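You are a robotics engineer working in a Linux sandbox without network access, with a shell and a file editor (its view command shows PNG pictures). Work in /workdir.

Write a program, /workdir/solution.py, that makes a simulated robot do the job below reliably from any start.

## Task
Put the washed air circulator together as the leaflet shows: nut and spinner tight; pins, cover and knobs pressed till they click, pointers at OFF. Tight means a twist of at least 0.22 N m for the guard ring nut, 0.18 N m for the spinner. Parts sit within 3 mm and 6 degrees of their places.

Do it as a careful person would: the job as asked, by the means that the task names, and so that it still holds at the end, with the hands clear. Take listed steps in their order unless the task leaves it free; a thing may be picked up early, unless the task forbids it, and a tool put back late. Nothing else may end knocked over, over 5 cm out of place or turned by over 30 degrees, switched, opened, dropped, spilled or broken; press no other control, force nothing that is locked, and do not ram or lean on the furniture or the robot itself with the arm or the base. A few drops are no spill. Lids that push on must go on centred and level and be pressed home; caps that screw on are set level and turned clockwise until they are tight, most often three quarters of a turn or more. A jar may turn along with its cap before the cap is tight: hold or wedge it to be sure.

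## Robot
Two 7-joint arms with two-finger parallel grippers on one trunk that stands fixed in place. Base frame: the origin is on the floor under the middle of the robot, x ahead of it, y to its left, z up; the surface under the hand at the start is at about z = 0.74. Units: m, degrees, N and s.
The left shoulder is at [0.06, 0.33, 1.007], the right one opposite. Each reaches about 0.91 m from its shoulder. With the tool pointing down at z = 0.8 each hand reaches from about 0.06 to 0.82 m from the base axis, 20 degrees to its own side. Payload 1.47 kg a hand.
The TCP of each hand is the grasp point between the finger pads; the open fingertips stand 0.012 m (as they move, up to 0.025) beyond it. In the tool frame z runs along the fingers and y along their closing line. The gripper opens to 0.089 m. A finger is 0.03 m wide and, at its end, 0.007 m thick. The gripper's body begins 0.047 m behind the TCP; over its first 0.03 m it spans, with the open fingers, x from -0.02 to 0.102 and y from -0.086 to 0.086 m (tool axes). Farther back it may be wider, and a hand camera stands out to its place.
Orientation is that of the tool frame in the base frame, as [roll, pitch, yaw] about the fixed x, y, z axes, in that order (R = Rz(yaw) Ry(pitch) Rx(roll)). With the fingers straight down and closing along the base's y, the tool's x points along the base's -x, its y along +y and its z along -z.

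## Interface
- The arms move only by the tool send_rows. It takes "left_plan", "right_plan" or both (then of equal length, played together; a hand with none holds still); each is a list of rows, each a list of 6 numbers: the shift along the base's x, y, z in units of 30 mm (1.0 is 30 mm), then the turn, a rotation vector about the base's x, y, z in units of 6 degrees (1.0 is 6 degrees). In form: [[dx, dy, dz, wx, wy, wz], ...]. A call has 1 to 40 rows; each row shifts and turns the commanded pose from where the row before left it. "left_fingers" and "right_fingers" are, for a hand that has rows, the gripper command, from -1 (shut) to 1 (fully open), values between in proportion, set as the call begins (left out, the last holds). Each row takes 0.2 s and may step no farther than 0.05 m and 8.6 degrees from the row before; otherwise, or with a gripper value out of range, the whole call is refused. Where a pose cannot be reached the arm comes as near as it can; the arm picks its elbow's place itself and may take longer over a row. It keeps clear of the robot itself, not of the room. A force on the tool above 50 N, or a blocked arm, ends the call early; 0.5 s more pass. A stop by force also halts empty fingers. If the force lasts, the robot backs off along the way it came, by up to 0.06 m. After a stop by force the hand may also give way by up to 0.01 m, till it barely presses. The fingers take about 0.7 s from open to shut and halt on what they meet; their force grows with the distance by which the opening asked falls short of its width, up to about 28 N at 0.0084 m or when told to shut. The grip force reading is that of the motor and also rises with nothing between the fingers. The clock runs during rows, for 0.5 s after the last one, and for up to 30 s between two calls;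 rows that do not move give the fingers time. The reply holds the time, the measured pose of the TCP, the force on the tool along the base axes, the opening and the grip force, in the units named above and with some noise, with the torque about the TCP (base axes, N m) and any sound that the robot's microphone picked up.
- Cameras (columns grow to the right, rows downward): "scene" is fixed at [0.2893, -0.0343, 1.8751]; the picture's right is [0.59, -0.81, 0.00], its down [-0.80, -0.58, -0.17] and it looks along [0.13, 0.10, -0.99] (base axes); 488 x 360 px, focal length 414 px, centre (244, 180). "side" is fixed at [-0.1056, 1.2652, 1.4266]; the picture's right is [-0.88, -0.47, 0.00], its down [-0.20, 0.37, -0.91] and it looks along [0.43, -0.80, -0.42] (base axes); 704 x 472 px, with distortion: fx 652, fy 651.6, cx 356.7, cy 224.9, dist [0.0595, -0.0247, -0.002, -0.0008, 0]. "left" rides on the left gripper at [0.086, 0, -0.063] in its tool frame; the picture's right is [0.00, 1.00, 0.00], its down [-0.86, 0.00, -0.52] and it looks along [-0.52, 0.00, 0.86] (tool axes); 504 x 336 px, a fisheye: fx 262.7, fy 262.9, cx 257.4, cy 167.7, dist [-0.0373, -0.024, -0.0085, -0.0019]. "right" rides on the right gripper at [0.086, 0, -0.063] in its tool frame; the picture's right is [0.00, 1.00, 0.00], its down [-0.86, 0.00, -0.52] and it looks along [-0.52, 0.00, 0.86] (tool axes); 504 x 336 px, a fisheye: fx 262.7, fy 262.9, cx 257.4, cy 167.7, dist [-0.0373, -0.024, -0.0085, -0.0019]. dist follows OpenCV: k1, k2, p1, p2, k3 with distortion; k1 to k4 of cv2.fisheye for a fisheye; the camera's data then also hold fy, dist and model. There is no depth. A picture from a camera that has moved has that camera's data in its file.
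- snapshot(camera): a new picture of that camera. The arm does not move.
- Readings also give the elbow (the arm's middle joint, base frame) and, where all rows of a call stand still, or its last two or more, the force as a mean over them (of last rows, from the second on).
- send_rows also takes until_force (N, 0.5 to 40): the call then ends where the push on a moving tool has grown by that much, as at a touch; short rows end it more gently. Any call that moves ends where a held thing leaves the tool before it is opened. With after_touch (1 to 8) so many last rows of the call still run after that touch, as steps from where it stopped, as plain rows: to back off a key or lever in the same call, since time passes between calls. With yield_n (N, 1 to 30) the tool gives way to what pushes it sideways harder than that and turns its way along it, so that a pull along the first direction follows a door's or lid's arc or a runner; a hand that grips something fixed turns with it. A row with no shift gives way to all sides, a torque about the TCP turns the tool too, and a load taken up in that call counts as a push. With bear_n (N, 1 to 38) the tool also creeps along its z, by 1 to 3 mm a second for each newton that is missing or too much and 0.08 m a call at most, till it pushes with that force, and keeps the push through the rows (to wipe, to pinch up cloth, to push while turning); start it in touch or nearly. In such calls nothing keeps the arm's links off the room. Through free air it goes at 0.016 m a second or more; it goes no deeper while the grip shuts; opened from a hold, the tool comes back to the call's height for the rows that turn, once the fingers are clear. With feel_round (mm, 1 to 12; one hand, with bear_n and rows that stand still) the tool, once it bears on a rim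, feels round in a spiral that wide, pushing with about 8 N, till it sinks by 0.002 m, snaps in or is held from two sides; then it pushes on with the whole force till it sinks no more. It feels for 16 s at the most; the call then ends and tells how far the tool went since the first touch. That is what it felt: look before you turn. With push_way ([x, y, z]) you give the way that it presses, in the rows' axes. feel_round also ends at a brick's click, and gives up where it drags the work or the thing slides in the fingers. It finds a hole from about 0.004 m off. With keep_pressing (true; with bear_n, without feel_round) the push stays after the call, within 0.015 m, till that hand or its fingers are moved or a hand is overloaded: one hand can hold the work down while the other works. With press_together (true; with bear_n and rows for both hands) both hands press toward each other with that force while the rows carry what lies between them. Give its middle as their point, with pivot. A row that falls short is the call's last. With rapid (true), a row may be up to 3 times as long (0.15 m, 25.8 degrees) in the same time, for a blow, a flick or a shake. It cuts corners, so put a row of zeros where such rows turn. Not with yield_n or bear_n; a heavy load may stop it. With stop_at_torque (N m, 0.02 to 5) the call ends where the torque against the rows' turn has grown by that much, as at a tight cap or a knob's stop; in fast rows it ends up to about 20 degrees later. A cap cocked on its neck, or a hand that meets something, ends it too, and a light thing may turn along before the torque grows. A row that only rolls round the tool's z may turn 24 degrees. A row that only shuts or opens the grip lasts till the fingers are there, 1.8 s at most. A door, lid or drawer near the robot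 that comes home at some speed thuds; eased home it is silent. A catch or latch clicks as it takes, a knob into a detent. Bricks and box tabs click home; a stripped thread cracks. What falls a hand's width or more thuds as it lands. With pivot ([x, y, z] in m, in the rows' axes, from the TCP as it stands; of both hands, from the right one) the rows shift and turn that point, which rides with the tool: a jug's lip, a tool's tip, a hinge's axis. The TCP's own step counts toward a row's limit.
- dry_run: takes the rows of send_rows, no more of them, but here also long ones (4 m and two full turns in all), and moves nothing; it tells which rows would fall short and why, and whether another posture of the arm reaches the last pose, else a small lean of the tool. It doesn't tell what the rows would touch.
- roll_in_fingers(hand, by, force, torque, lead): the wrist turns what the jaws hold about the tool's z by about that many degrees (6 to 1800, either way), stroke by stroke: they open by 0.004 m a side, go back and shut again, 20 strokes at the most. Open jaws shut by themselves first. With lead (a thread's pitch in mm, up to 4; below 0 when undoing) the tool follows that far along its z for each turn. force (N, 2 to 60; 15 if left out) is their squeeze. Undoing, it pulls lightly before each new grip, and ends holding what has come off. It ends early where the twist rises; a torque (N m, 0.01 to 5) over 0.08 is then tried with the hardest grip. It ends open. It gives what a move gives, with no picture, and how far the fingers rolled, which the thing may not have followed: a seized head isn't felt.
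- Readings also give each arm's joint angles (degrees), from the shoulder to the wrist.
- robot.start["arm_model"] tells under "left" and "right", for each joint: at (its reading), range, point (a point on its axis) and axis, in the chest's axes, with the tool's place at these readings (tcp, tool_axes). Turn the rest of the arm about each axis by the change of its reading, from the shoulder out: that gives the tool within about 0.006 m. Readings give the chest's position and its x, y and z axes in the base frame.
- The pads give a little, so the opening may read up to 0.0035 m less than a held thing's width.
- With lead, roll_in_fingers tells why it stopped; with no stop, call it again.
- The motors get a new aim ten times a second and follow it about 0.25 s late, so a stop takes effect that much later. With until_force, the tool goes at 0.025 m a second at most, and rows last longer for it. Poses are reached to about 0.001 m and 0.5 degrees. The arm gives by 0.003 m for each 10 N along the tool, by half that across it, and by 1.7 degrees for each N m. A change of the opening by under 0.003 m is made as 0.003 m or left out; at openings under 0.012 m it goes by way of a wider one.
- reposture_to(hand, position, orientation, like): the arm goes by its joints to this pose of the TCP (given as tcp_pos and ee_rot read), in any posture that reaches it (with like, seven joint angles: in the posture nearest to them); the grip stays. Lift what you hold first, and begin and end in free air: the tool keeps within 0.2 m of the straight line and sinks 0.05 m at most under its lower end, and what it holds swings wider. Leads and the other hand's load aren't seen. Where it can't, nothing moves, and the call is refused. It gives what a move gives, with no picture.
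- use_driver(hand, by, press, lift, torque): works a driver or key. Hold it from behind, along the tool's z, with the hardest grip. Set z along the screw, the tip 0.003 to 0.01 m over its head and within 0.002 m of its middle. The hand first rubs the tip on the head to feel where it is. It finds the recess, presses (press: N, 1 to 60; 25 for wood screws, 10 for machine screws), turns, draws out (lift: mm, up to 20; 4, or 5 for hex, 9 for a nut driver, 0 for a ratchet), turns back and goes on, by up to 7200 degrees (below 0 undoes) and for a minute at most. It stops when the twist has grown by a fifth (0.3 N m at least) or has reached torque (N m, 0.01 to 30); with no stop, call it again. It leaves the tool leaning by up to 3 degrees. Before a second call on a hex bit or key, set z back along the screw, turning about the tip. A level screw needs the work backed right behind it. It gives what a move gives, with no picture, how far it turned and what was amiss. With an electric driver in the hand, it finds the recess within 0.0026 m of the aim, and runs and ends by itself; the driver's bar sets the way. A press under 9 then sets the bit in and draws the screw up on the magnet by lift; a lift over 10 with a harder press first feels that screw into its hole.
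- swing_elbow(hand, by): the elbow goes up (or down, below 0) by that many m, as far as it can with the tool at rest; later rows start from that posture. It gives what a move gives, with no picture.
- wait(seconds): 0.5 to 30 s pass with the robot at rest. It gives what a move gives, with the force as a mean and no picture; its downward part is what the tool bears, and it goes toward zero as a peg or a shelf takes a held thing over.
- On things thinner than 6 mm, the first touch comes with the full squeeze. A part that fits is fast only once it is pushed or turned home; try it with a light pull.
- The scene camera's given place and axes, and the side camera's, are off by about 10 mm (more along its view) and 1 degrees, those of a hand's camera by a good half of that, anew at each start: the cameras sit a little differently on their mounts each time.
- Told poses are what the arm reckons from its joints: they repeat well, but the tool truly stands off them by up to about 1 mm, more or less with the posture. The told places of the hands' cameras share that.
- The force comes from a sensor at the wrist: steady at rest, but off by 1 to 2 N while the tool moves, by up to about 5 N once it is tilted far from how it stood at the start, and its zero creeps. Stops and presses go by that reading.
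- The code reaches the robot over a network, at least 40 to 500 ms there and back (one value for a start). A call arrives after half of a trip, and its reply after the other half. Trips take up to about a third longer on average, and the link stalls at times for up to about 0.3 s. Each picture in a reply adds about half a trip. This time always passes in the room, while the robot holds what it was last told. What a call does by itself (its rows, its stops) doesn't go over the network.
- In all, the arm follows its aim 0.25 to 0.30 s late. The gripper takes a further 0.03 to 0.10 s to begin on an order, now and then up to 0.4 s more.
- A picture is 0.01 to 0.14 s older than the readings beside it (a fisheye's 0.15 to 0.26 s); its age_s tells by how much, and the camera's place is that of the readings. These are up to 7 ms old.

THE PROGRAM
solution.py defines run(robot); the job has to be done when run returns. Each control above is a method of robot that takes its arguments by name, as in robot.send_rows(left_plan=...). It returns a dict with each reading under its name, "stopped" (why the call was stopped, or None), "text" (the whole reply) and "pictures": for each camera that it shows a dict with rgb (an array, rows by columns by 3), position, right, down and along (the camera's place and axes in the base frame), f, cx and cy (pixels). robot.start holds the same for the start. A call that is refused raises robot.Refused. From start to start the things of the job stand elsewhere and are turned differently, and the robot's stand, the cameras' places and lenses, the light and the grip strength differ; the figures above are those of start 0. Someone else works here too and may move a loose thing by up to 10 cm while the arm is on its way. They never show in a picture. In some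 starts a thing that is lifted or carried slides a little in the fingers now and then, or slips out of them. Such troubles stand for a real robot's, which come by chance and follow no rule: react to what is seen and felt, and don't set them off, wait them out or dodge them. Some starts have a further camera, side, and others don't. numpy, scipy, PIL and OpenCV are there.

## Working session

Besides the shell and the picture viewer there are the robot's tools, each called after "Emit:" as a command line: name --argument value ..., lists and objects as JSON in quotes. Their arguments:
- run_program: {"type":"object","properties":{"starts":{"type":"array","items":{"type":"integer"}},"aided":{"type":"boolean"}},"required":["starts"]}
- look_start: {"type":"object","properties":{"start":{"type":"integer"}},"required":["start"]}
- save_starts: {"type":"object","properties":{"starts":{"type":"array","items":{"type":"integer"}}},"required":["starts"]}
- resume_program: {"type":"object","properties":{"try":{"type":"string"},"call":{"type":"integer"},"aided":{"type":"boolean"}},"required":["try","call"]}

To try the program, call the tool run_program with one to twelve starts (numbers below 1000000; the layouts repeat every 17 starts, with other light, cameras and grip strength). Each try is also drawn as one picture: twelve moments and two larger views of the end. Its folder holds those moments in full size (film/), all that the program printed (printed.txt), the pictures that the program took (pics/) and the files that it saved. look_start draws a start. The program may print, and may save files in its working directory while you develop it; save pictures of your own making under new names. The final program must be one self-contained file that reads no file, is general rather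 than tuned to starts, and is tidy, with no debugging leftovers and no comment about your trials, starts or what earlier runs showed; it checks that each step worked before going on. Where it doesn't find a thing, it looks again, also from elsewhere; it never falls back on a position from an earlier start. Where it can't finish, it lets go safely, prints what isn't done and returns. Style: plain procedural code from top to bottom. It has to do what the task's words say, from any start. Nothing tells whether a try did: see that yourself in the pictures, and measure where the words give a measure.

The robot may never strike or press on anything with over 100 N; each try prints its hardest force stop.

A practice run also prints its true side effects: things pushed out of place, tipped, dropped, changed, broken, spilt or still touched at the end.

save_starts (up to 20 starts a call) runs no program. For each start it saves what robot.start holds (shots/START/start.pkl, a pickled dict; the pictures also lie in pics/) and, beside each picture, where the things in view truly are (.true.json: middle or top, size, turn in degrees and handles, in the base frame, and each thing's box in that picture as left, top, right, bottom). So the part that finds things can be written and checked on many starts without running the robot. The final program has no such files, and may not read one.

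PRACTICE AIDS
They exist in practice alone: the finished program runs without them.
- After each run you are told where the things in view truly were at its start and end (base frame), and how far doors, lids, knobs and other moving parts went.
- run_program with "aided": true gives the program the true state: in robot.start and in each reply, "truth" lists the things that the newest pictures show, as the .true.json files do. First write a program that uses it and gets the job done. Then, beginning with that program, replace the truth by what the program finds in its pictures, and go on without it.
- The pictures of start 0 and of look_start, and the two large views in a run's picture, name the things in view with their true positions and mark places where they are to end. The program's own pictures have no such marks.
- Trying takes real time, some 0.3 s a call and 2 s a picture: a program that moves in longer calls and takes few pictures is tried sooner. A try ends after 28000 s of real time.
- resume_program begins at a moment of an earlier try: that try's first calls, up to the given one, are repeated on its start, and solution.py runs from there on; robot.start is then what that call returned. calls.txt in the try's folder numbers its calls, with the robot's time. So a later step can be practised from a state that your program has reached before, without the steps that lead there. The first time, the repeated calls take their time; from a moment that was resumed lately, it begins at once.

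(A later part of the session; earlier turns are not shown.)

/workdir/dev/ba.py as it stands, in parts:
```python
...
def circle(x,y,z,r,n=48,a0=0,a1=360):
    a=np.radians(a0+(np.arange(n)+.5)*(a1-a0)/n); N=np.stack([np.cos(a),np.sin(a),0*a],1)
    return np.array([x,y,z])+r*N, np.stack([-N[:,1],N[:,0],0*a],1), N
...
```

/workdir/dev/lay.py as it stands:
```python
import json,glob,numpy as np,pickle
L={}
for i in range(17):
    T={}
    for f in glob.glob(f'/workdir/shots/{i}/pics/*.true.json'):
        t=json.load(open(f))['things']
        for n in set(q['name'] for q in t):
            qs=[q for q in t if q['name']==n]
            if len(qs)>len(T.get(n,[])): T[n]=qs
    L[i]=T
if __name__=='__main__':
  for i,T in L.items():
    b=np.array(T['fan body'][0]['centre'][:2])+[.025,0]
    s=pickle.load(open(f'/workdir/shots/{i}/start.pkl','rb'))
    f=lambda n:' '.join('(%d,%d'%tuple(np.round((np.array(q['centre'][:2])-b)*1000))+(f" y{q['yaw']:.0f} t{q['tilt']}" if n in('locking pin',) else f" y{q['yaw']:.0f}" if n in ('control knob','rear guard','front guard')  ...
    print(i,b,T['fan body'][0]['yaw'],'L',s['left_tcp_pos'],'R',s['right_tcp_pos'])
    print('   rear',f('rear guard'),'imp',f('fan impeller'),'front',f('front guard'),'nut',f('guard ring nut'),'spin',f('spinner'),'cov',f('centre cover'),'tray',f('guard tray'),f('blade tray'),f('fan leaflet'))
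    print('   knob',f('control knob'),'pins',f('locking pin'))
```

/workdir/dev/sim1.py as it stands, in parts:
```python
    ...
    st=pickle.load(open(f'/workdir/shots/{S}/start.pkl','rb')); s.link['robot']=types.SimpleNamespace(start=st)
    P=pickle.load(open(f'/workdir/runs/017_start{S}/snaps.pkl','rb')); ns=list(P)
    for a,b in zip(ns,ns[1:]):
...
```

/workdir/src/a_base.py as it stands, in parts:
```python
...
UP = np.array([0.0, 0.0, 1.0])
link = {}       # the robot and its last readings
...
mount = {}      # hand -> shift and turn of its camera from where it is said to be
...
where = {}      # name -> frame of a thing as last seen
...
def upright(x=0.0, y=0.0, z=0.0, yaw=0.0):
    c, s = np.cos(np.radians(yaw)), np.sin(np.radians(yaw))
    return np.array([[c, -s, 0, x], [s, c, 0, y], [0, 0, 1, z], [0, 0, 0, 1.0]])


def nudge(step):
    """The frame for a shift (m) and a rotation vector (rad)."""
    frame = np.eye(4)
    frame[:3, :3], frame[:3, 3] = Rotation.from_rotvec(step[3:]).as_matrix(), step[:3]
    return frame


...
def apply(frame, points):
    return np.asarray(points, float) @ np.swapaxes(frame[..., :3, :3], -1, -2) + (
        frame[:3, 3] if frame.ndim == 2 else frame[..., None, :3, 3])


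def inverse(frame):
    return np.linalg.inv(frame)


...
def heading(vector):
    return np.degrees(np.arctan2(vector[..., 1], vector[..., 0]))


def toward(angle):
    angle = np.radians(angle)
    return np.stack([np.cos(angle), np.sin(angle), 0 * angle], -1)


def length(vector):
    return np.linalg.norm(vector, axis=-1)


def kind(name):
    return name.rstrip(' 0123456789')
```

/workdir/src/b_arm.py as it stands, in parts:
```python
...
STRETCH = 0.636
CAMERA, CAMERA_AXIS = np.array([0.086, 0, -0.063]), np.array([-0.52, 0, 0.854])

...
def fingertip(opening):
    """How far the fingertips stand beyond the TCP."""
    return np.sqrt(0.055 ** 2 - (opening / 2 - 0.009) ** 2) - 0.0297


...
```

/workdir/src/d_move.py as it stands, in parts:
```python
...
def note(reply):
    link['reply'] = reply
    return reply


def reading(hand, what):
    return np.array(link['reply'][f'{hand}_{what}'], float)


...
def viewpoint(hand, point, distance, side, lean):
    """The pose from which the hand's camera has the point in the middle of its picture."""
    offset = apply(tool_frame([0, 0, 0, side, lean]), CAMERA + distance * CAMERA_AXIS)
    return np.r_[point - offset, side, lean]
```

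View /tmp/a.png

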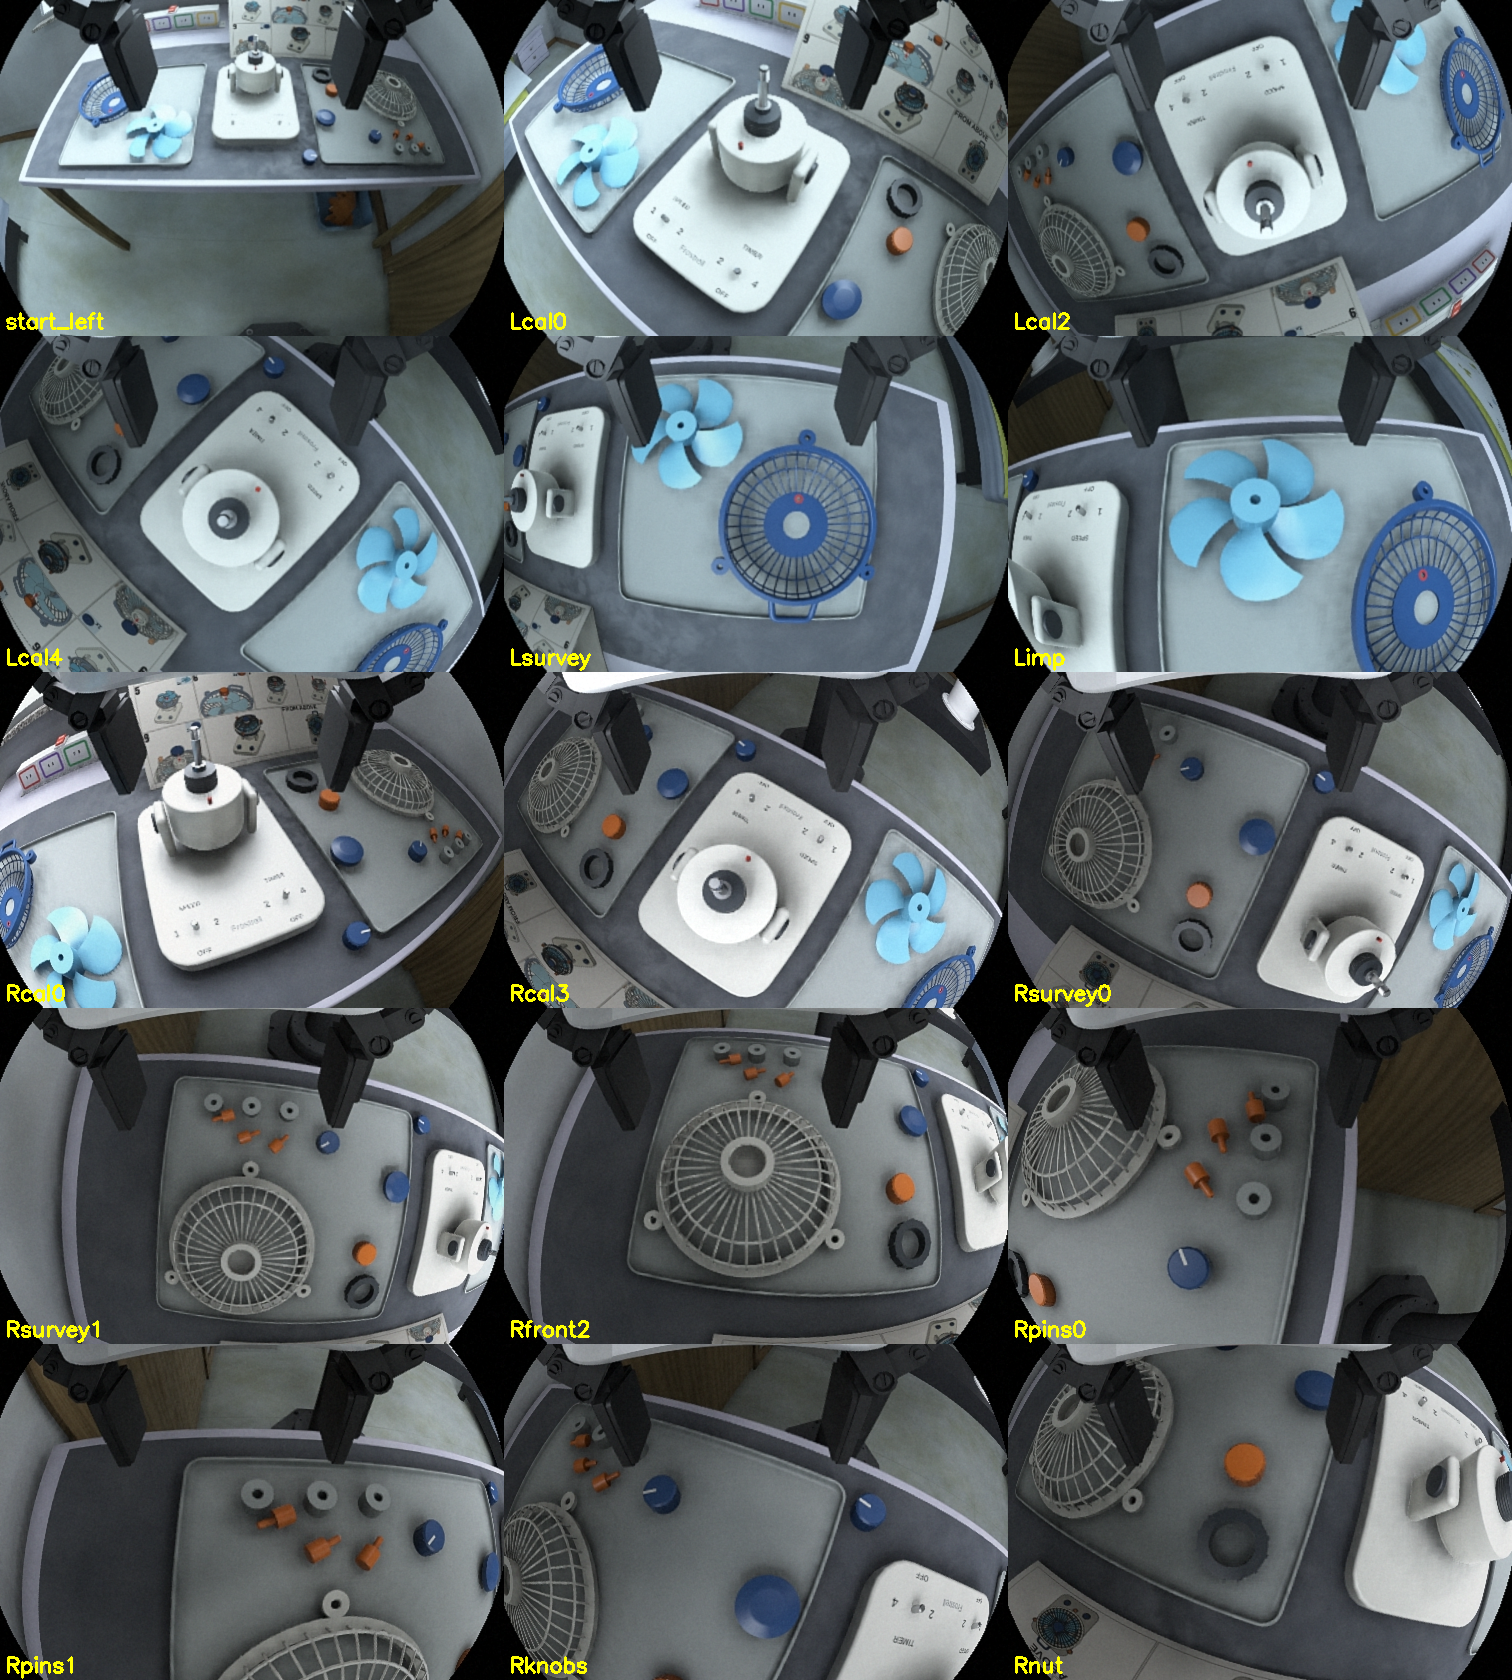

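```bash
cd /workdir/src; cat > e_see.py <<'E'
# ---------------------------------------------------------------- cameras

def view_of(hand, picture):
    turn = Rotation.from_matrix(np.stack([picture['right'], picture['down'], picture['along']], 1))
    rgb = picture['rgb'].astype(np.float32)
    lit = rgb[rgb.min(-1) > 40]
    rgb /= np.median(lit / lit.mean(-1, keepdims=True), 0)
    told = nudge(np.r_[picture['position'], turn.as_rotvec()])
    return dict(picture, rgb=rgb, hand=hand, told=told, tool=told @ inverse(CAMERA), opening=float(reading(hand, 'opening')))


def snap(hand):
    return view_of(hand, link['robot'].snapshot(camera=hand)['pictures'][hand])


def eye(view):
    return view['told'] @ nudge(mount[view['hand']])


def project(view, points):
    """Fisheye pixels of points that are given in the camera's frame."""
    radius = length(points[..., :2]) + 1e-12
    angle = np.minimum(np.arctan2(radius, points[..., 2]), 1.25)
    bent = angle * np.polyval(np.r_[view['dist'][::-1], 1], angle ** 2)
    return points[..., :2] * (bent / radius)[..., None] * [view['f'], view['fy']] + [view['cx'], view['cy']]


def in_sight(view, points):
    """Which points lie in the picture and not behind the gripper."""
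    pixels = project(view, apply(inverse(eye(view)), points))
    seen = (pixels > 5).all(-1) & (pixels < np.array(view['rgb'].shape[1::-1]) - 6).all(-1)
    seen &= length(pixels - [view['cx'], view['cy']]) < 0.92 * view['f']
    origin = (inverse(view['tool']) @ eye(view))[:3, 3]
    rays = apply(inverse(view['tool']), points) - origin + 1e-9
    tip, half = fingertip(view['opening']), view['opening'] / 2
    boxes = [((-0.016, half - 0.0008, -0.1), (0.016, half + 0.008, tip + 0.001)),
             ((-0.016, half, -0.1), (0.016, half + 0.016, tip - 0.006)),
             ((-0.018, half - 0.006, -0.1), (0.018, half + 0.03, tip - 0.034)),
             ((-0.03, 0, -0.1), (0.03, 0.08, -0.04))]
    for box in boxes:
        for mirror in ([1, 1, 1], [1, -1, 1]):
            ends = (np.multiply(box, mirror) - origin) / rays[..., None, :]
            seen &= ends.min(-2).max(-1) > np.minimum(ends.max(-2).min(-1), 1)
    return seen


def sample(view, pixels):
    pixels = pixels.astype(np.float32)
    return cv2.remap(view['rgb'], pixels[..., 0], pixels[..., 1], cv2.INTER_CUBIC)


def colours(view, points):
    return sample(view, project(view, apply(inverse(eye(view)), points)))


E
cat > f_fit.py <<'E'
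# ---------------------------------------------------------------- shapes and how they are fitted to pictures

# Weights on red, green and blue that tell a part from what lies round it.
LIGHT, DARK, BLUE, ORANGE, RED = (0.33, 0.33, 0.33), (-0.33, -0.33, -0.33), (-1, 0, 1), (1, 0, -1), (1, -0.5, -0.5)
LUGS = [0.098 * toward(a)[:2] for a in (180, -60, 60)]
STEMS = [(-0.105, 0.045), (-0.105, -0.045)]
PEG = (-0.0315, 0)
SOCKETS = [(-0.12, -0.02), (-0.12, -0.065), (-0.12, -0.11)]
AXIS = (0, 0)

# Cylinders (tint, middle, radius, bottom, top) show their outline and hide what is behind them.
POSTS = {
    'body': [(DARK, AXIS, 0.0155, 0.100, 0.118), (None, AXIS, 0.040, 0.05, 0.100), (None, AXIS, 0.005, 0.1, 0.161),
             (RED, PEG, 0.0017, 0.100, 0.107), (None, (0, 0.047), 0.015, 0.026, 0.09), (None, (0, -0.047), 0.015, 0.026, 0.09)],
    'knob': [(BLUE, AXIS, 0.0133, 0, 0.0165)],
    'nut': [(DARK, AXIS, 0.0240, 0, 0.014)],
    'spinner': [(ORANGE, AXIS, 0.0147, 0, 0.018)],
    'cover': [(BLUE, AXIS, 0.021, 0.007, 0.015), (BLUE, AXIS, 0.014, 0, 0.007)],
    'pin': [(ORANGE, AXIS, 0.007, 0.013, 0.027), (ORANGE, AXIS, 0.00275, 0, 0.013)],
}
# Circles (tint inside, middle, radius, height, half): half is 1 for the near, -1 for the far one, 0 for both.
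RINGS = {
    'body': [(LIGHT, AXIS, 0.040, 0.100, -1)],
    'nut': [(LIGHT, AXIS, 0.0155, 0.014, 1)],
    'impeller': [(DARK, AXIS, 0.004, 0.026, 0), (LIGHT, AXIS, 0.019, 0.026, 0)],
    'rear guard': [(BLUE, AXIS, 0.040, 0.003, 0), (ORANGE, AXIS, 0.0166, 0.003, 1), (ORANGE, AXIS, 0.0166, 0, -1), (RED, PEG, 0.0053, 0.003, 0),
                   (BLUE, AXIS, 0.0895, 0.041, -1), (ORANGE, AXIS, 0.0825, 0.041, 1)] + [(DARK, lug, 0.003, 0.041, 0) for lug in LUGS],
    'front guard': [(LIGHT, AXIS, 0.021, 0.054, 0), (DARK, AXIS, 0.0145, 0.054, 0), (LIGHT, AXIS, 0.0895, 0.005, 1)]
    + [(DARK, lug, 0.003, 0.010, 0) for lug in LUGS] + [(LIGHT, lug, 0.009, 0.010, -1) for lug in LUGS],
    'tray': [(LIGHT, at, 0.011, 0.020, 0) for at in SOCKETS] + [(DARK, at, 0.0034, 0.020, 0) for at in SOCKETS],
}
# Rounded boxes (tint, middle, half sizes, corner radius, height, half).
PLATES = {'body': [(LIGHT, (-0.025, 0), (0.114, 0.084), 0.029, 0.025, -1)],
          'tray': [(LIGHT, AXIS, (0.155, 0.165), 0.015, 0.011, -1)]}


def crosses(points, origin, post, reach):
    """Whether rays from the origin through the points meet a cylinder within `reach` times their length."""
    _, middle, radius, bottom, top = post
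    rays, start = points - origin + 1e-9, origin[:2] - middle
    ends = (np.array([bottom + 2e-4, top - 2e-4]) - origin[2]) / rays[:, 2:]
    first, last = ends.min(1), np.minimum(ends.max(1), reach)
    nearest = np.clip(-(rays[:, :2] @ start) / (rays[:, :2] ** 2).sum(1), first, last)
    return (first < last) & (length(start + nearest[:, None] * rays[:, :2]) < radius - 2e-4)


def edges(shape, origin):
    """The edge points of a shape that show from the origin, with their tangents, outward normals and tints."""
    found = []

    def rim(tint, middle, radius, height, half, sizes=(0, 0)):
        normals = toward(np.linspace(0, 360, int(16 + radius * 700), endpoint=False) + 3)
        points = np.r_[middle, height] + radius * normals + np.sign(normals) * np.r_[sizes, 0]
        for axis in np.flatnonzero(sizes):
            for normal in (np.eye(3)[axis], -np.eye(3)[axis]):
                run = np.linspace(-1, 1, 14)[:, None] * np.eye(3)[1 - axis] * sizes[1 - axis]
                points = np.r_[points, np.r_[middle, height] + normal * (sizes[axis] + radius) + run]
                normals = np.r_[normals, normal + 0 * run]
        keep = half * ((origin - points) * normals).sum(1) >= 0
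        found.append((points[keep], np.cross(UP, normals[keep]), normals[keep], tint))

    for ring in RINGS.get(shape, []):
        rim(*ring)
    for tint, middle, sizes, radius, height, half in PLATES.get(shape, []):
        rim(tint, middle, radius, height, half, np.subtract(sizes, radius))
    posts = POSTS.get(shape, [])
    for tint, middle, radius, bottom, top in (post for post in posts if post[0]):
        rim(tint, middle, radius, top, np.sign(top - origin[2]))
        rim(tint, middle, radius, bottom, np.sign(origin[2] - bottom))
        spread = np.degrees(np.arccos(min(radius / length(origin[:2] - middle), 1)))
        normals = toward(heading(origin[:2] - middle) + np.repeat([-spread, spread], 5))
        heights = np.tile(np.linspace(bottom, top, 7)[1:-1], 2)
        found.append((np.r_[middle, 0] + radius * normals + heights[:, None] * UP, UP + 0 * normals, normals, tint))
    points, tangents, normals = (np.vstack([edge[i] for edge in found]) for i in range(3))
    tints = np.vstack([np.tile(edge[3], (len(edge[0]), 1)) for edge in found])
    keep = np.ones(len(points), bool)
    for post in posts:
        keep &= ~crosses(points, origin, post, 1 if shape in RINGS else 9)
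    return points[keep], tangents[keep], normals[keep], tints[keep]


def match(view, name, frame, window):
    """Looks across each edge point for the picture's edge: points, their edges' pixels and normals, and how many were sought."""
    to_camera = inverse(eye(view)) @ frame
    points, tangents, normals, tints = edges(kind(name), inverse(to_camera)[:3, 3])
    pixels, ahead, outside = (project(view, apply(to_camera, points + 1e-4 * way)) for way in (0, tangents, normals))
    along = (ahead - pixels) / (length(ahead - pixels)[:, None] + 1e-12)
    across = along[:, ::-1] * [1, -1]
    across *= np.sign(((outside - pixels) * across).sum(1))[:, None]
    steps = np.arange(-window - 1, window + 1.1, 0.5)
    lines = pixels[:, None] + steps[:, None] * across[:, None]
    profile = sum((sample(view, lines + k * along[:, None]) * tints[:, None]).sum(-1) for k in (-1, 0, 1)) / 3
    fall = profile[:, :-2] - profile[:, 2:]
    peak = np.argmax(fall[:, 1:-1] * np.exp(-0.5 * (steps[2:-2] / window) ** 2), 1)
    before, top, after = (fall[np.arange(len(peak)), peak + k] for k in range(3))
    offset = steps[peak + 2] + 0.5 * np.clip(0.5 * (before - after) / np.minimum(before - 2 * top + after, -1e-6), -1, 1)
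    seen = in_sight(view, apply(frame, points))
    good = seen & (top > 3)
    return points[good], (pixels + offset[:, None] * across)[good], across[good], seen.sum()


FLAT, SLIDE = (0.02, 0.02, 0, 0, 0, 0.2), (0.02, 0.02, 0, 0, 0, 0)


def fit(name, frame, views, play=SLIDE, windows=(8, 5, 3, 2), calibrate=False):
    """Moves a thing's frame, within its play along and about its own axes, onto its edges in the views.

    With calibrate, the camera's mount is fitted too. Returns the frame and the share of its edges that agree.
    """
    hand = views[0]['hand']
    play = np.r_[play, np.array([0.01] * 3 + [0.02] * 3) * calibrate]
    values = np.r_[np.zeros(6), mount[hand]]
    free = play > 0

    def misfit(chosen):
        values[free] = chosen
        gaps = []
        for view, (points, pixels, across, _) in zip(views, matches):
            to_camera = inverse(view['told'] @ nudge(values[6:])) @ frame @ nudge(values[:6])
            gaps.append(((project(view, apply(to_camera, points)) - pixels) * across).sum(1))
        return np.concatenate(gaps + [chosen / play[free]])

    for window in windows:
        matches = [match(view, name, frame @ nudge(values[:6]), window) for view in views]
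        result = least_squares(misfit, values[free], loss='cauchy', f_scale=max(0.35, window / 6), x_scale=play[free], max_nfev=10)
        gaps = misfit(result.x)[:-free.sum()]
        mount[hand] = values[6:].copy()
    return frame @ nudge(values[:6]), (abs(gaps) < 0.8).sum() / max(sum(found[3] for found in matches), 12)


E
python - <<'E'
s=open('b_arm.py').read()
s=s.replace("CAMERA, CAMERA_AXIS = np.array([0.086, 0, -0.063]), np.array([-0.52, 0, 0.854])",
"CAMERA = np.array([[0, -0.8559, -0.5172, 0.0862], [1, 0, 0, 0], [0, -0.5172, 0.8559, -0.063], [0, 0, 0, 1]])")
open('b_arm.py','w').write(s)
s=open('d_move.py').read()
s=s.replace("CAMERA + distance * CAMERA_AXIS","apply(CAMERA, distance * UP)")
open('d_move.py','w').write(s)
E
cat > ../dev/v.py <<'E'
import sys,pickle,glob,types,time,json,os
import numpy as np,cv2
src=''.join(open(f).read() for f in sorted(glob.glob('/workdir/src/[a-z]_*.py')))
s=types.ModuleType('s'); exec(compile(src,'/tmp/all.py','exec'),s.__dict__); open('/tmp/all.py','w').write(src)
np.set_printoptions(precision=2,suppress=True,linewidth=200)
def load(d):
    P=pickle.load(open(d+'/snaps.pkl','rb')); S=int(d.rstrip('/').split('start')[-1])
    st=pickle.load(open(f'/workdir/shots/{S%17}/start.pkl','rb')); s.link['robot']=types.SimpleNamespace(start=st)
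    V={}
    for n,p in P.items():
        h=p.get('hand','right'); s.note(p['read']); V[n]=s.view_of(h,p); V[n]['raw']=p['rgb']
    for h in s.HANDS: s.mount[h]=np.zeros(6)
    s.where.clear()
    return V
def overlay(v,name,frame,size=420,window=2,pad=8):
    pts,pix,ac,n=s.match(v,name,frame,window)
    tc=s.inverse(s.eye(v))@frame
    allp=s.edges(s.kind(name),s.inverse(tc)[:3,3])[0]; allp=allp[s.in_sight(v,s.apply(frame,allp))]
    if len(allp)<2: return np.zeros((size,size,3),np.uint8)
    U=s.project(v,s.apply(tc,allp)); u=s.project(v,s.apply(tc,pts))
    lo,hi=U.min(0)-pad,U.max(0)+pad; k=min(size/(hi-lo).max(),9); lo=(lo+hi)/2-size/k/2
    im=cv2.warpAffine(v['rgb'],np.array([[k,0,-lo[0]*k],[0,k,-lo[1]*k]]),(size,size),flags=cv2.INTER_CUBIC)
    im=np.clip(im*min(2.0,235/max(np.percentile(im,99),1)),0,255).astype(np.uint8)
    for a in U: cv2.circle(im,tuple(np.round((a-lo)*k).astype(int)),1,(255,0,255),-1)
    for a,b in zip(u,pix): cv2.circle(im,tuple(np.round((a-lo)*k).astype(int)),1,(255,0,0) if np.linalg.norm(a-b)>0.8 else (0,255,0),-1)
    return np.ascontiguousarray(im[::-1,::-1])
def label(im,t): cv2.putText(im,str(t),(4,im.shape[0]-6),0,0.5,(255,255,0),1); return im
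def sheet(ims,f='/tmp/a.png',w=4):
    ims=list(ims)
    while len(ims)%w: ims.append(np.zeros_like(ims[0]))
    cv2.imwrite(f,np.vstack([np.hstack(ims[i:i+w]) for i in range(0,len(ims),w)])[...,::-1])
def xyw(F): return np.r_[F[:3,3]*1000,s.heading(F[:3,0])]
E
cat > ../dev/t1.py <<'E'
from v import *
from lay import L
ims=[]
for S in (0,3,9,14):
    V=load(f'/workdir/runs/017_start{S}'); b=np.array(L[S]['fan body'][0]['centre'][:2])+[.025,0]
    for H in 'LR':
        vs=[V[f'{H}cal{i}'] for i in range(6)]; t=time.time()
        F,q=s.fit('body',s.upright(*(b+[0.006,-0.005]),0.74,3),vs,s.FLAT,(20,14,9,6,4,3,2,2),True)
        print(S,H,xyw(F)-np.r_[b*1000,740,0],round(q,2),s.mount[vs[0]['hand']]*1000,round(time.time()-t,2))
        print('      ',*[(xyw(s.fit('body',F,[v],s.FLAT,(2,2))[0])-xyw(F))[[0,1,3]] for v in vs])
        if S==14: ims+=[overlay(v,'body',F,500) for v in vs[::2]]
sheet(ims,w=3)
E
cd ../dev; python t1.py
```

```text
0 L [-0.23  0.01  0.    0.16] 0.84 [-2.29  2.23 -9.74 -0.27  4.87 -6.14] 0.67
       [-0.26 -0.23  0.06] [-0.01  0.1   0.  ] [ 0.06  0.12 -0.07] [ 0.24 -0.48 -0.11] [-0.21  0.04  0.  ] [ 0.18 -0.04  0.07]
0 R [ 0.1  -0.55  0.   -0.13] 0.8 [-6.52  0.54 -4.26 12.83 -0.99 -1.91] 0.57
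       [-0.4   0.05 -0.03] [-0.07  0.12  0.01] [-0.44 -0.68 -0.02] [ 0.24  0.32 -0.  ] [-0.28 -0.13 -0.07] [ 0.62 -0.18 -0.09]
3 L [0.92 0.28 0.   0.01] 0.74 [ -0.34   0.12  -1.98 -12.22  11.57  -8.34] 0.72
       [-0.28 -0.27  0.03] [-0.13  0.14 -0.02] [0.04 0.67 0.05] [ 0.47 -0.71 -0.05] [-0.04 -0.07 -0.02] [0.07 0.1  0.15]
3 R [-0.13 -0.8   0.    0.03] 0.77 [  5.3    1.26 -10.4  -13.42   5.23  -2.87] 0.68
       [ 0.67 -0.11 -0.08] [0.06 0.19 0.07] [-1.26  0.5   0.17] [ 0.21 -0.05  0.06] [-0.17 -0.29 -0.07] [ 0.09 -0.52  0.01]
9 L [ 0.19  0.02  0.   -0.03] 0.81 [-0.74  0.87 13.51 -0.31 -4.44 -3.16] 0.64
       [-0.28 -0.39  0.05] [-0.18 -0.07 -0.07] [-0.39  0.42  0.01] [ 0.61 -0.04 -0.07] [-0.13 -0.05  0.03] [0.24 0.32 0.19]
9 R [-0.89  0.34  0.   -0.08] 0.79 [ 0.51 -0.68 12.26 -0.66 -1.07  4.62] 0.59
       [ 0.2   0.15 -0.15] [-0.05 -0.14 -0.05] [-0.35 -0.33  0.07] [0.37 0.62 0.04] [-0.16 -0.15 -0.04] [ 0.08 -1.18 -0.06]
14 L [-0.44  0.12  0.    0.05] 0.81 [-2.08 -3.78 -8.65 -8.88  8.66  2.58] 0.55
       [-0.25 -0.23  0.04] [ 0.07  0.06 -0.1 ] [-0.58  0.   -0.05] [ 0.67 -0.16 -0.02] [-0.07  0.14  0.04] [ 0.12 -0.06  0.06]
14 R [-0.31  0.5   0.   -0.08] 0.85 [ -8.15   1.68 -12.5   -3.33   5.32   4.25] 0.6
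       [-0.07  0.01 -0.12] [ 0.12 -0.01  0.05] [-0.75 -0.14  0.05] [0.22 0.2  0.02] [-0.21 -0.27 -0.08] [ 0.31 -0.52 -0.23]
```

View /tmp/a.png

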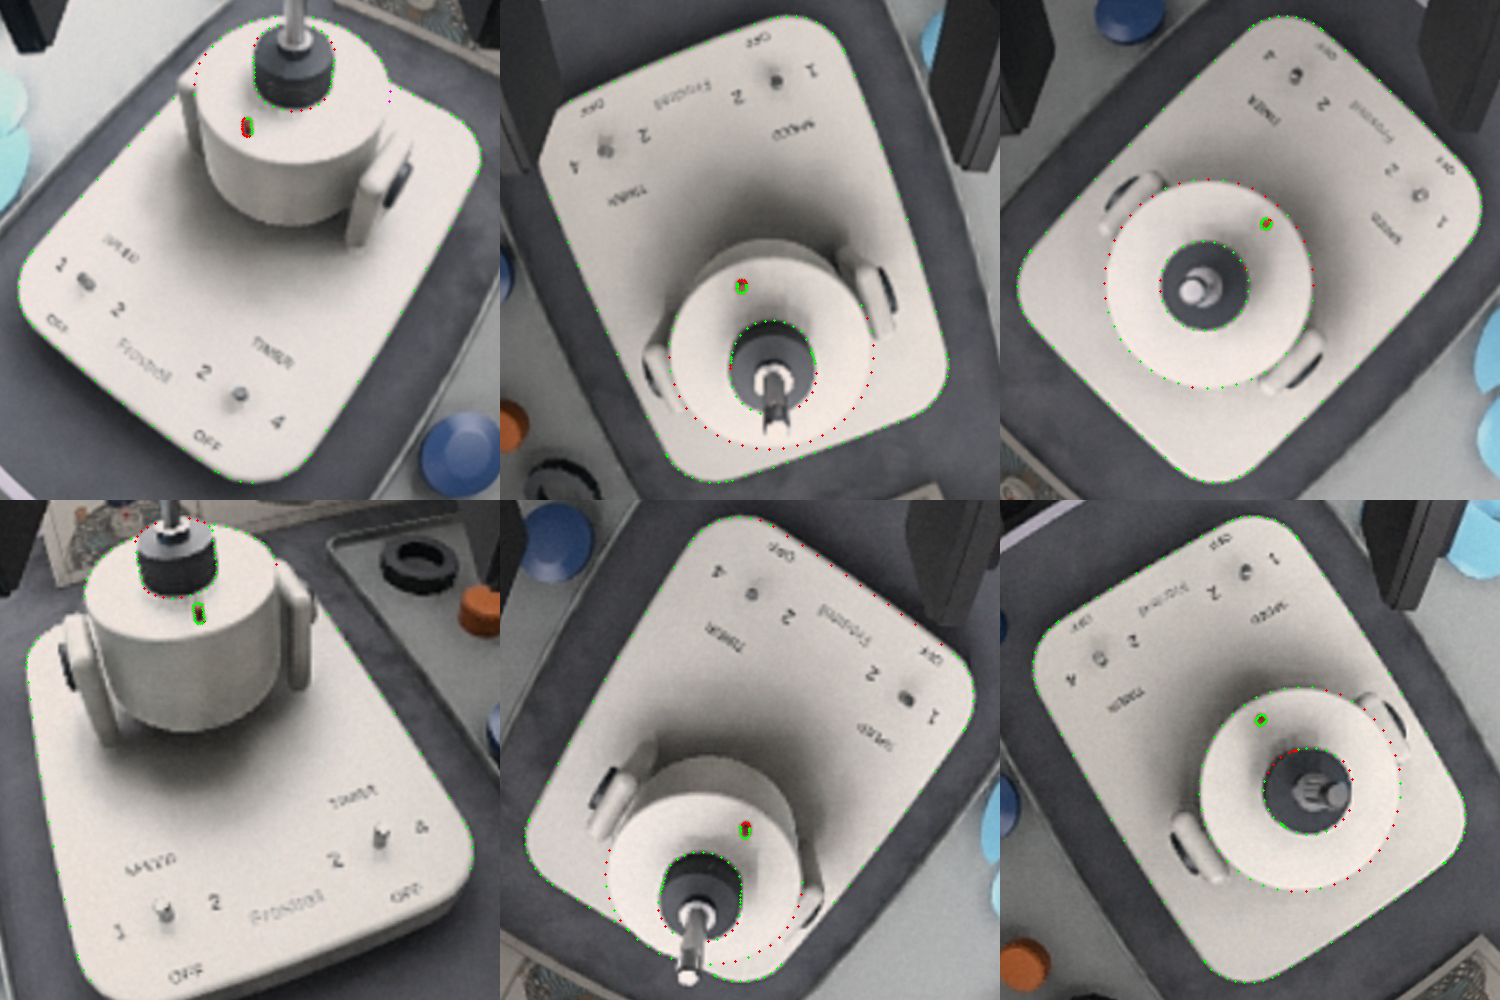

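```bash
cd /workdir; ls; ls src dev runs | head -120; cat src/a_base.py src/b_arm.py
```

```text
dev
pics
runs
shots
solution.py
src
start0
dev:
ba.py
cam.py
kin.py
lay.py
lib0.py
lib1.py
m1.py
m2.py
m3.py
res.sh
show.py
sim1.py
t1.py
t_collect.py
v.py

runs:
002_start0
003_start0
004_start0
005_start0
006_start0
007_start0
008_start0
009_start0
010_start0
011_start0
012_start0
013_start0
014_start0
015_start0
016_start0
017_start0
017_start14
017_start3
017_start9

src:
a_base.py
b_arm.py
c_room.py
d_move.py
e_see.py
f_fit.py
"""Assembles the air circulator in the order of its leaflet.

Units are m, degrees and N. A part's frame has its origin under its axis and z up as
it is fitted. A tool pose is (x, y, z, side, lean): `side` is the compass direction of
the hand's camera, `lean` swings the fingers from straight down toward that side.
"""
import cv2
import numpy as np
from scipy.optimize import least_squares
from scipy.spatial.transform import Rotation

HANDS = ('left', 'right')
TABLE, TRAY_FLOOR = 0.740, 0.744
WIDE = 0.0888
UP = np.array([0.0, 0.0, 1.0])

link = {}       # the robot and its last readings
aim = {}        # hand -> commanded tool frame
mount = {}      # hand -> shift and turn of its camera from where it is said to be
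held = {}       # hand -> (name, frame of the part in the tool frame)
where = {}      # name -> frame of a thing as last seen


# ---------------------------------------------------------------- frames

def upright(x=0.0, y=0.0, z=0.0, yaw=0.0):
    c, s = np.cos(np.radians(yaw)), np.sin(np.radians(yaw))
    return np.array([[c, -s, 0, x], [s, c, 0, y], [0, 0, 1, z], [0, 0, 0, 1.0]])


def nudge(step):
    """The frame for a shift (m) and a rotation vector (rad)."""
    frame = np.eye(4)
    frame[:3, :3], frame[:3, 3] = Rotation.from_rotvec(step[3:]).as_matrix(), step[:3]
    return frame


def tool_frame(pose):
    pose = np.asarray(pose, float)
    side, lean = np.radians(pose[..., 3]), np.radians(pose[..., 4])
    c, s, cl, sl, zero = np.cos(side), np.sin(side), np.cos(lean), np.sin(lean), 0 * side
    rows = [[c * cl, s, c * sl, pose[..., 0]], [s * cl, -c, s * sl, pose[..., 1]],
            [sl, zero, -cl, pose[..., 2]], [zero, zero, zero, zero + 1]]
    return np.moveaxis(np.array(rows), (0, 1), (-2, -1))


def tool_pose(frame):
    side = np.degrees(np.arctan2(frame[..., 0, 1], -frame[..., 1, 1]))
    lean = np.degrees(np.arctan2(frame[..., 2, 0], -frame[..., 2, 2]))
    return np.concatenate([frame[..., :3, 3], side[..., None], lean[..., None]], -1)


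def apply(frame, points):
    return np.asarray(points, float) @ np.swapaxes(frame[..., :3, :3], -1, -2) + (
        frame[:3, 3] if frame.ndim == 2 else frame[..., None, :3, 3])


def inverse(frame):
    return np.linalg.inv(frame)


def raised(frame, height):
    return upright(z=height) @ frame


def wrap(angle):
    return (angle + 180) % 360 - 180


def heading(vector):
    return np.degrees(np.arctan2(vector[..., 1], vector[..., 0]))


def toward(angle):
    angle = np.radians(angle)
    return np.stack([np.cos(angle), np.sin(angle), 0 * angle], -1)


def length(vector):
    return np.linalg.norm(vector, axis=-1)


def kind(name):
    return name.rstrip(' 0123456789')


# ---------------------------------------------------------------- the arms

UPPER_ARM, FOREARM, FOREARM_BEND, WRIST_OFFSET, HAND_LENGTH = 0.2977, 0.3511, 12.75, 0.076, 0.247
STRETCH = 0.636
CAMERA = np.array([[0, -0.8559, -0.5172, 0.0862], [1, 0, 0, 0], [0, -0.5172, 0.8559, -0.063], [0, 0, 0, 1]])


def shoulder(hand):
    start = link['robot'].start
    return np.add(start['chest position'], start['arm_model'][hand]['point'][0])


def bearing(hand, point):
    return heading(np.asarray(point)[..., :3] - shoulder(hand))


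def posture(hand, frames):
    """With the elbow up: the wrist's distance from the shoulder and joints 5 and 7."""
    roll = np.arange(-180, 180, 3.0)
    along = frames[..., None, :3, 2]
    out = apply(frames, toward(roll)) - frames[..., None, :3, 3]
    wrist = frames[..., None, :3, 3] - HAND_LENGTH * along - WRIST_OFFSET * out - shoulder(hand)
    span, ahead = length(wrist), toward(heading(wrist))
    corner = (span ** 2 + FOREARM ** 2 - UPPER_ARM ** 2) / (2 * span * FOREARM)
    slope = np.arcsin(wrist[..., 2] / span) - np.arccos(np.clip(corner, -1, 1)) + np.radians(FOREARM_BEND)
    forearm = np.cos(slope)[..., None] * ahead + np.sin(slope)[..., None] * UP
    hinge = np.cross(out, along)
    twist = np.degrees(np.arccos(np.clip((hinge * np.cross(UP, ahead)).sum(-1), -1, 1)))
    best = np.argmin(abs((hinge * forearm).sum(-1)) * 400 + twist, -1)[..., None]
    return np.take_along_axis(span, best, -1)[..., 0], np.take_along_axis(twist, best, -1)[..., 0], roll[best[..., 0]]


def strain(hand, frames):
    """How awkward tool frames are for the arm; from 1 on they are out of bounds."""
    span, twist, roll = posture(hand, frames)
    return np.max([(span - 0.56) / (STRETCH - 0.56), (0.27 - span) / 0.07, twist / 45, (abs(roll) - 70) / 72, 0 * span], 0)


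def drawn_in(hand, poses):
    """The poses, pulled toward the shoulder as far as is needed to reach them."""
    poses = np.array(poses, float)
    for _ in range(4):
        excess = np.maximum(posture(hand, tool_frame(poses))[0] - STRETCH, 0)
        poses[..., :3] -= excess[..., None] * toward(bearing(hand, poses))
    return poses


def fingertip(opening):
    """How far the fingertips stand beyond the TCP."""
    return np.sqrt(0.055 ** 2 - (opening / 2 - 0.009) ** 2) - 0.0297


def hand_points(opening, step):
    """Points on the outside of the gripper, its camera and the wrist."""
    tip, half = fingertip(opening), opening / 2
    across = np.arange(-0.015, 0.0151, step)
    outlines = [(0, tip), (0.0035, tip), (0.007, tip), (0, tip - 0.008), (0.012, tip - 0.008), (0.013, tip - 0.02), (0.025, tip - 0.045)]
    points = [(x, sign * (half + y), z) for x in across for y, z in outlines for sign in (-1, 1)]
    points += [(x, sign * (half + y), tip - back) for x in (-0.015, 0.015) for y in (0, 0.007)
               for back in np.arange(step, 0.035, step) for sign in (-1, 1)]
    points += [(x, y, -0.047) for x in (-0.02, 0.02) for y in np.linspace(-1, 1, 9) * (0.06 + 0.3 * opening)]
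    points += [(x, y, z) for x, z in ((0.045, -0.075), (0.07, -0.065), (0.102, -0.05), (0.112, -0.085)) for y in (-0.018, 0, 0.018)]
    points += [0.048 * toward(a) - back * UP for a in range(0, 360, 45) for back in (0.095, 0.14, 0.19, 0.24, 0.29)]
    return np.array(points)
```

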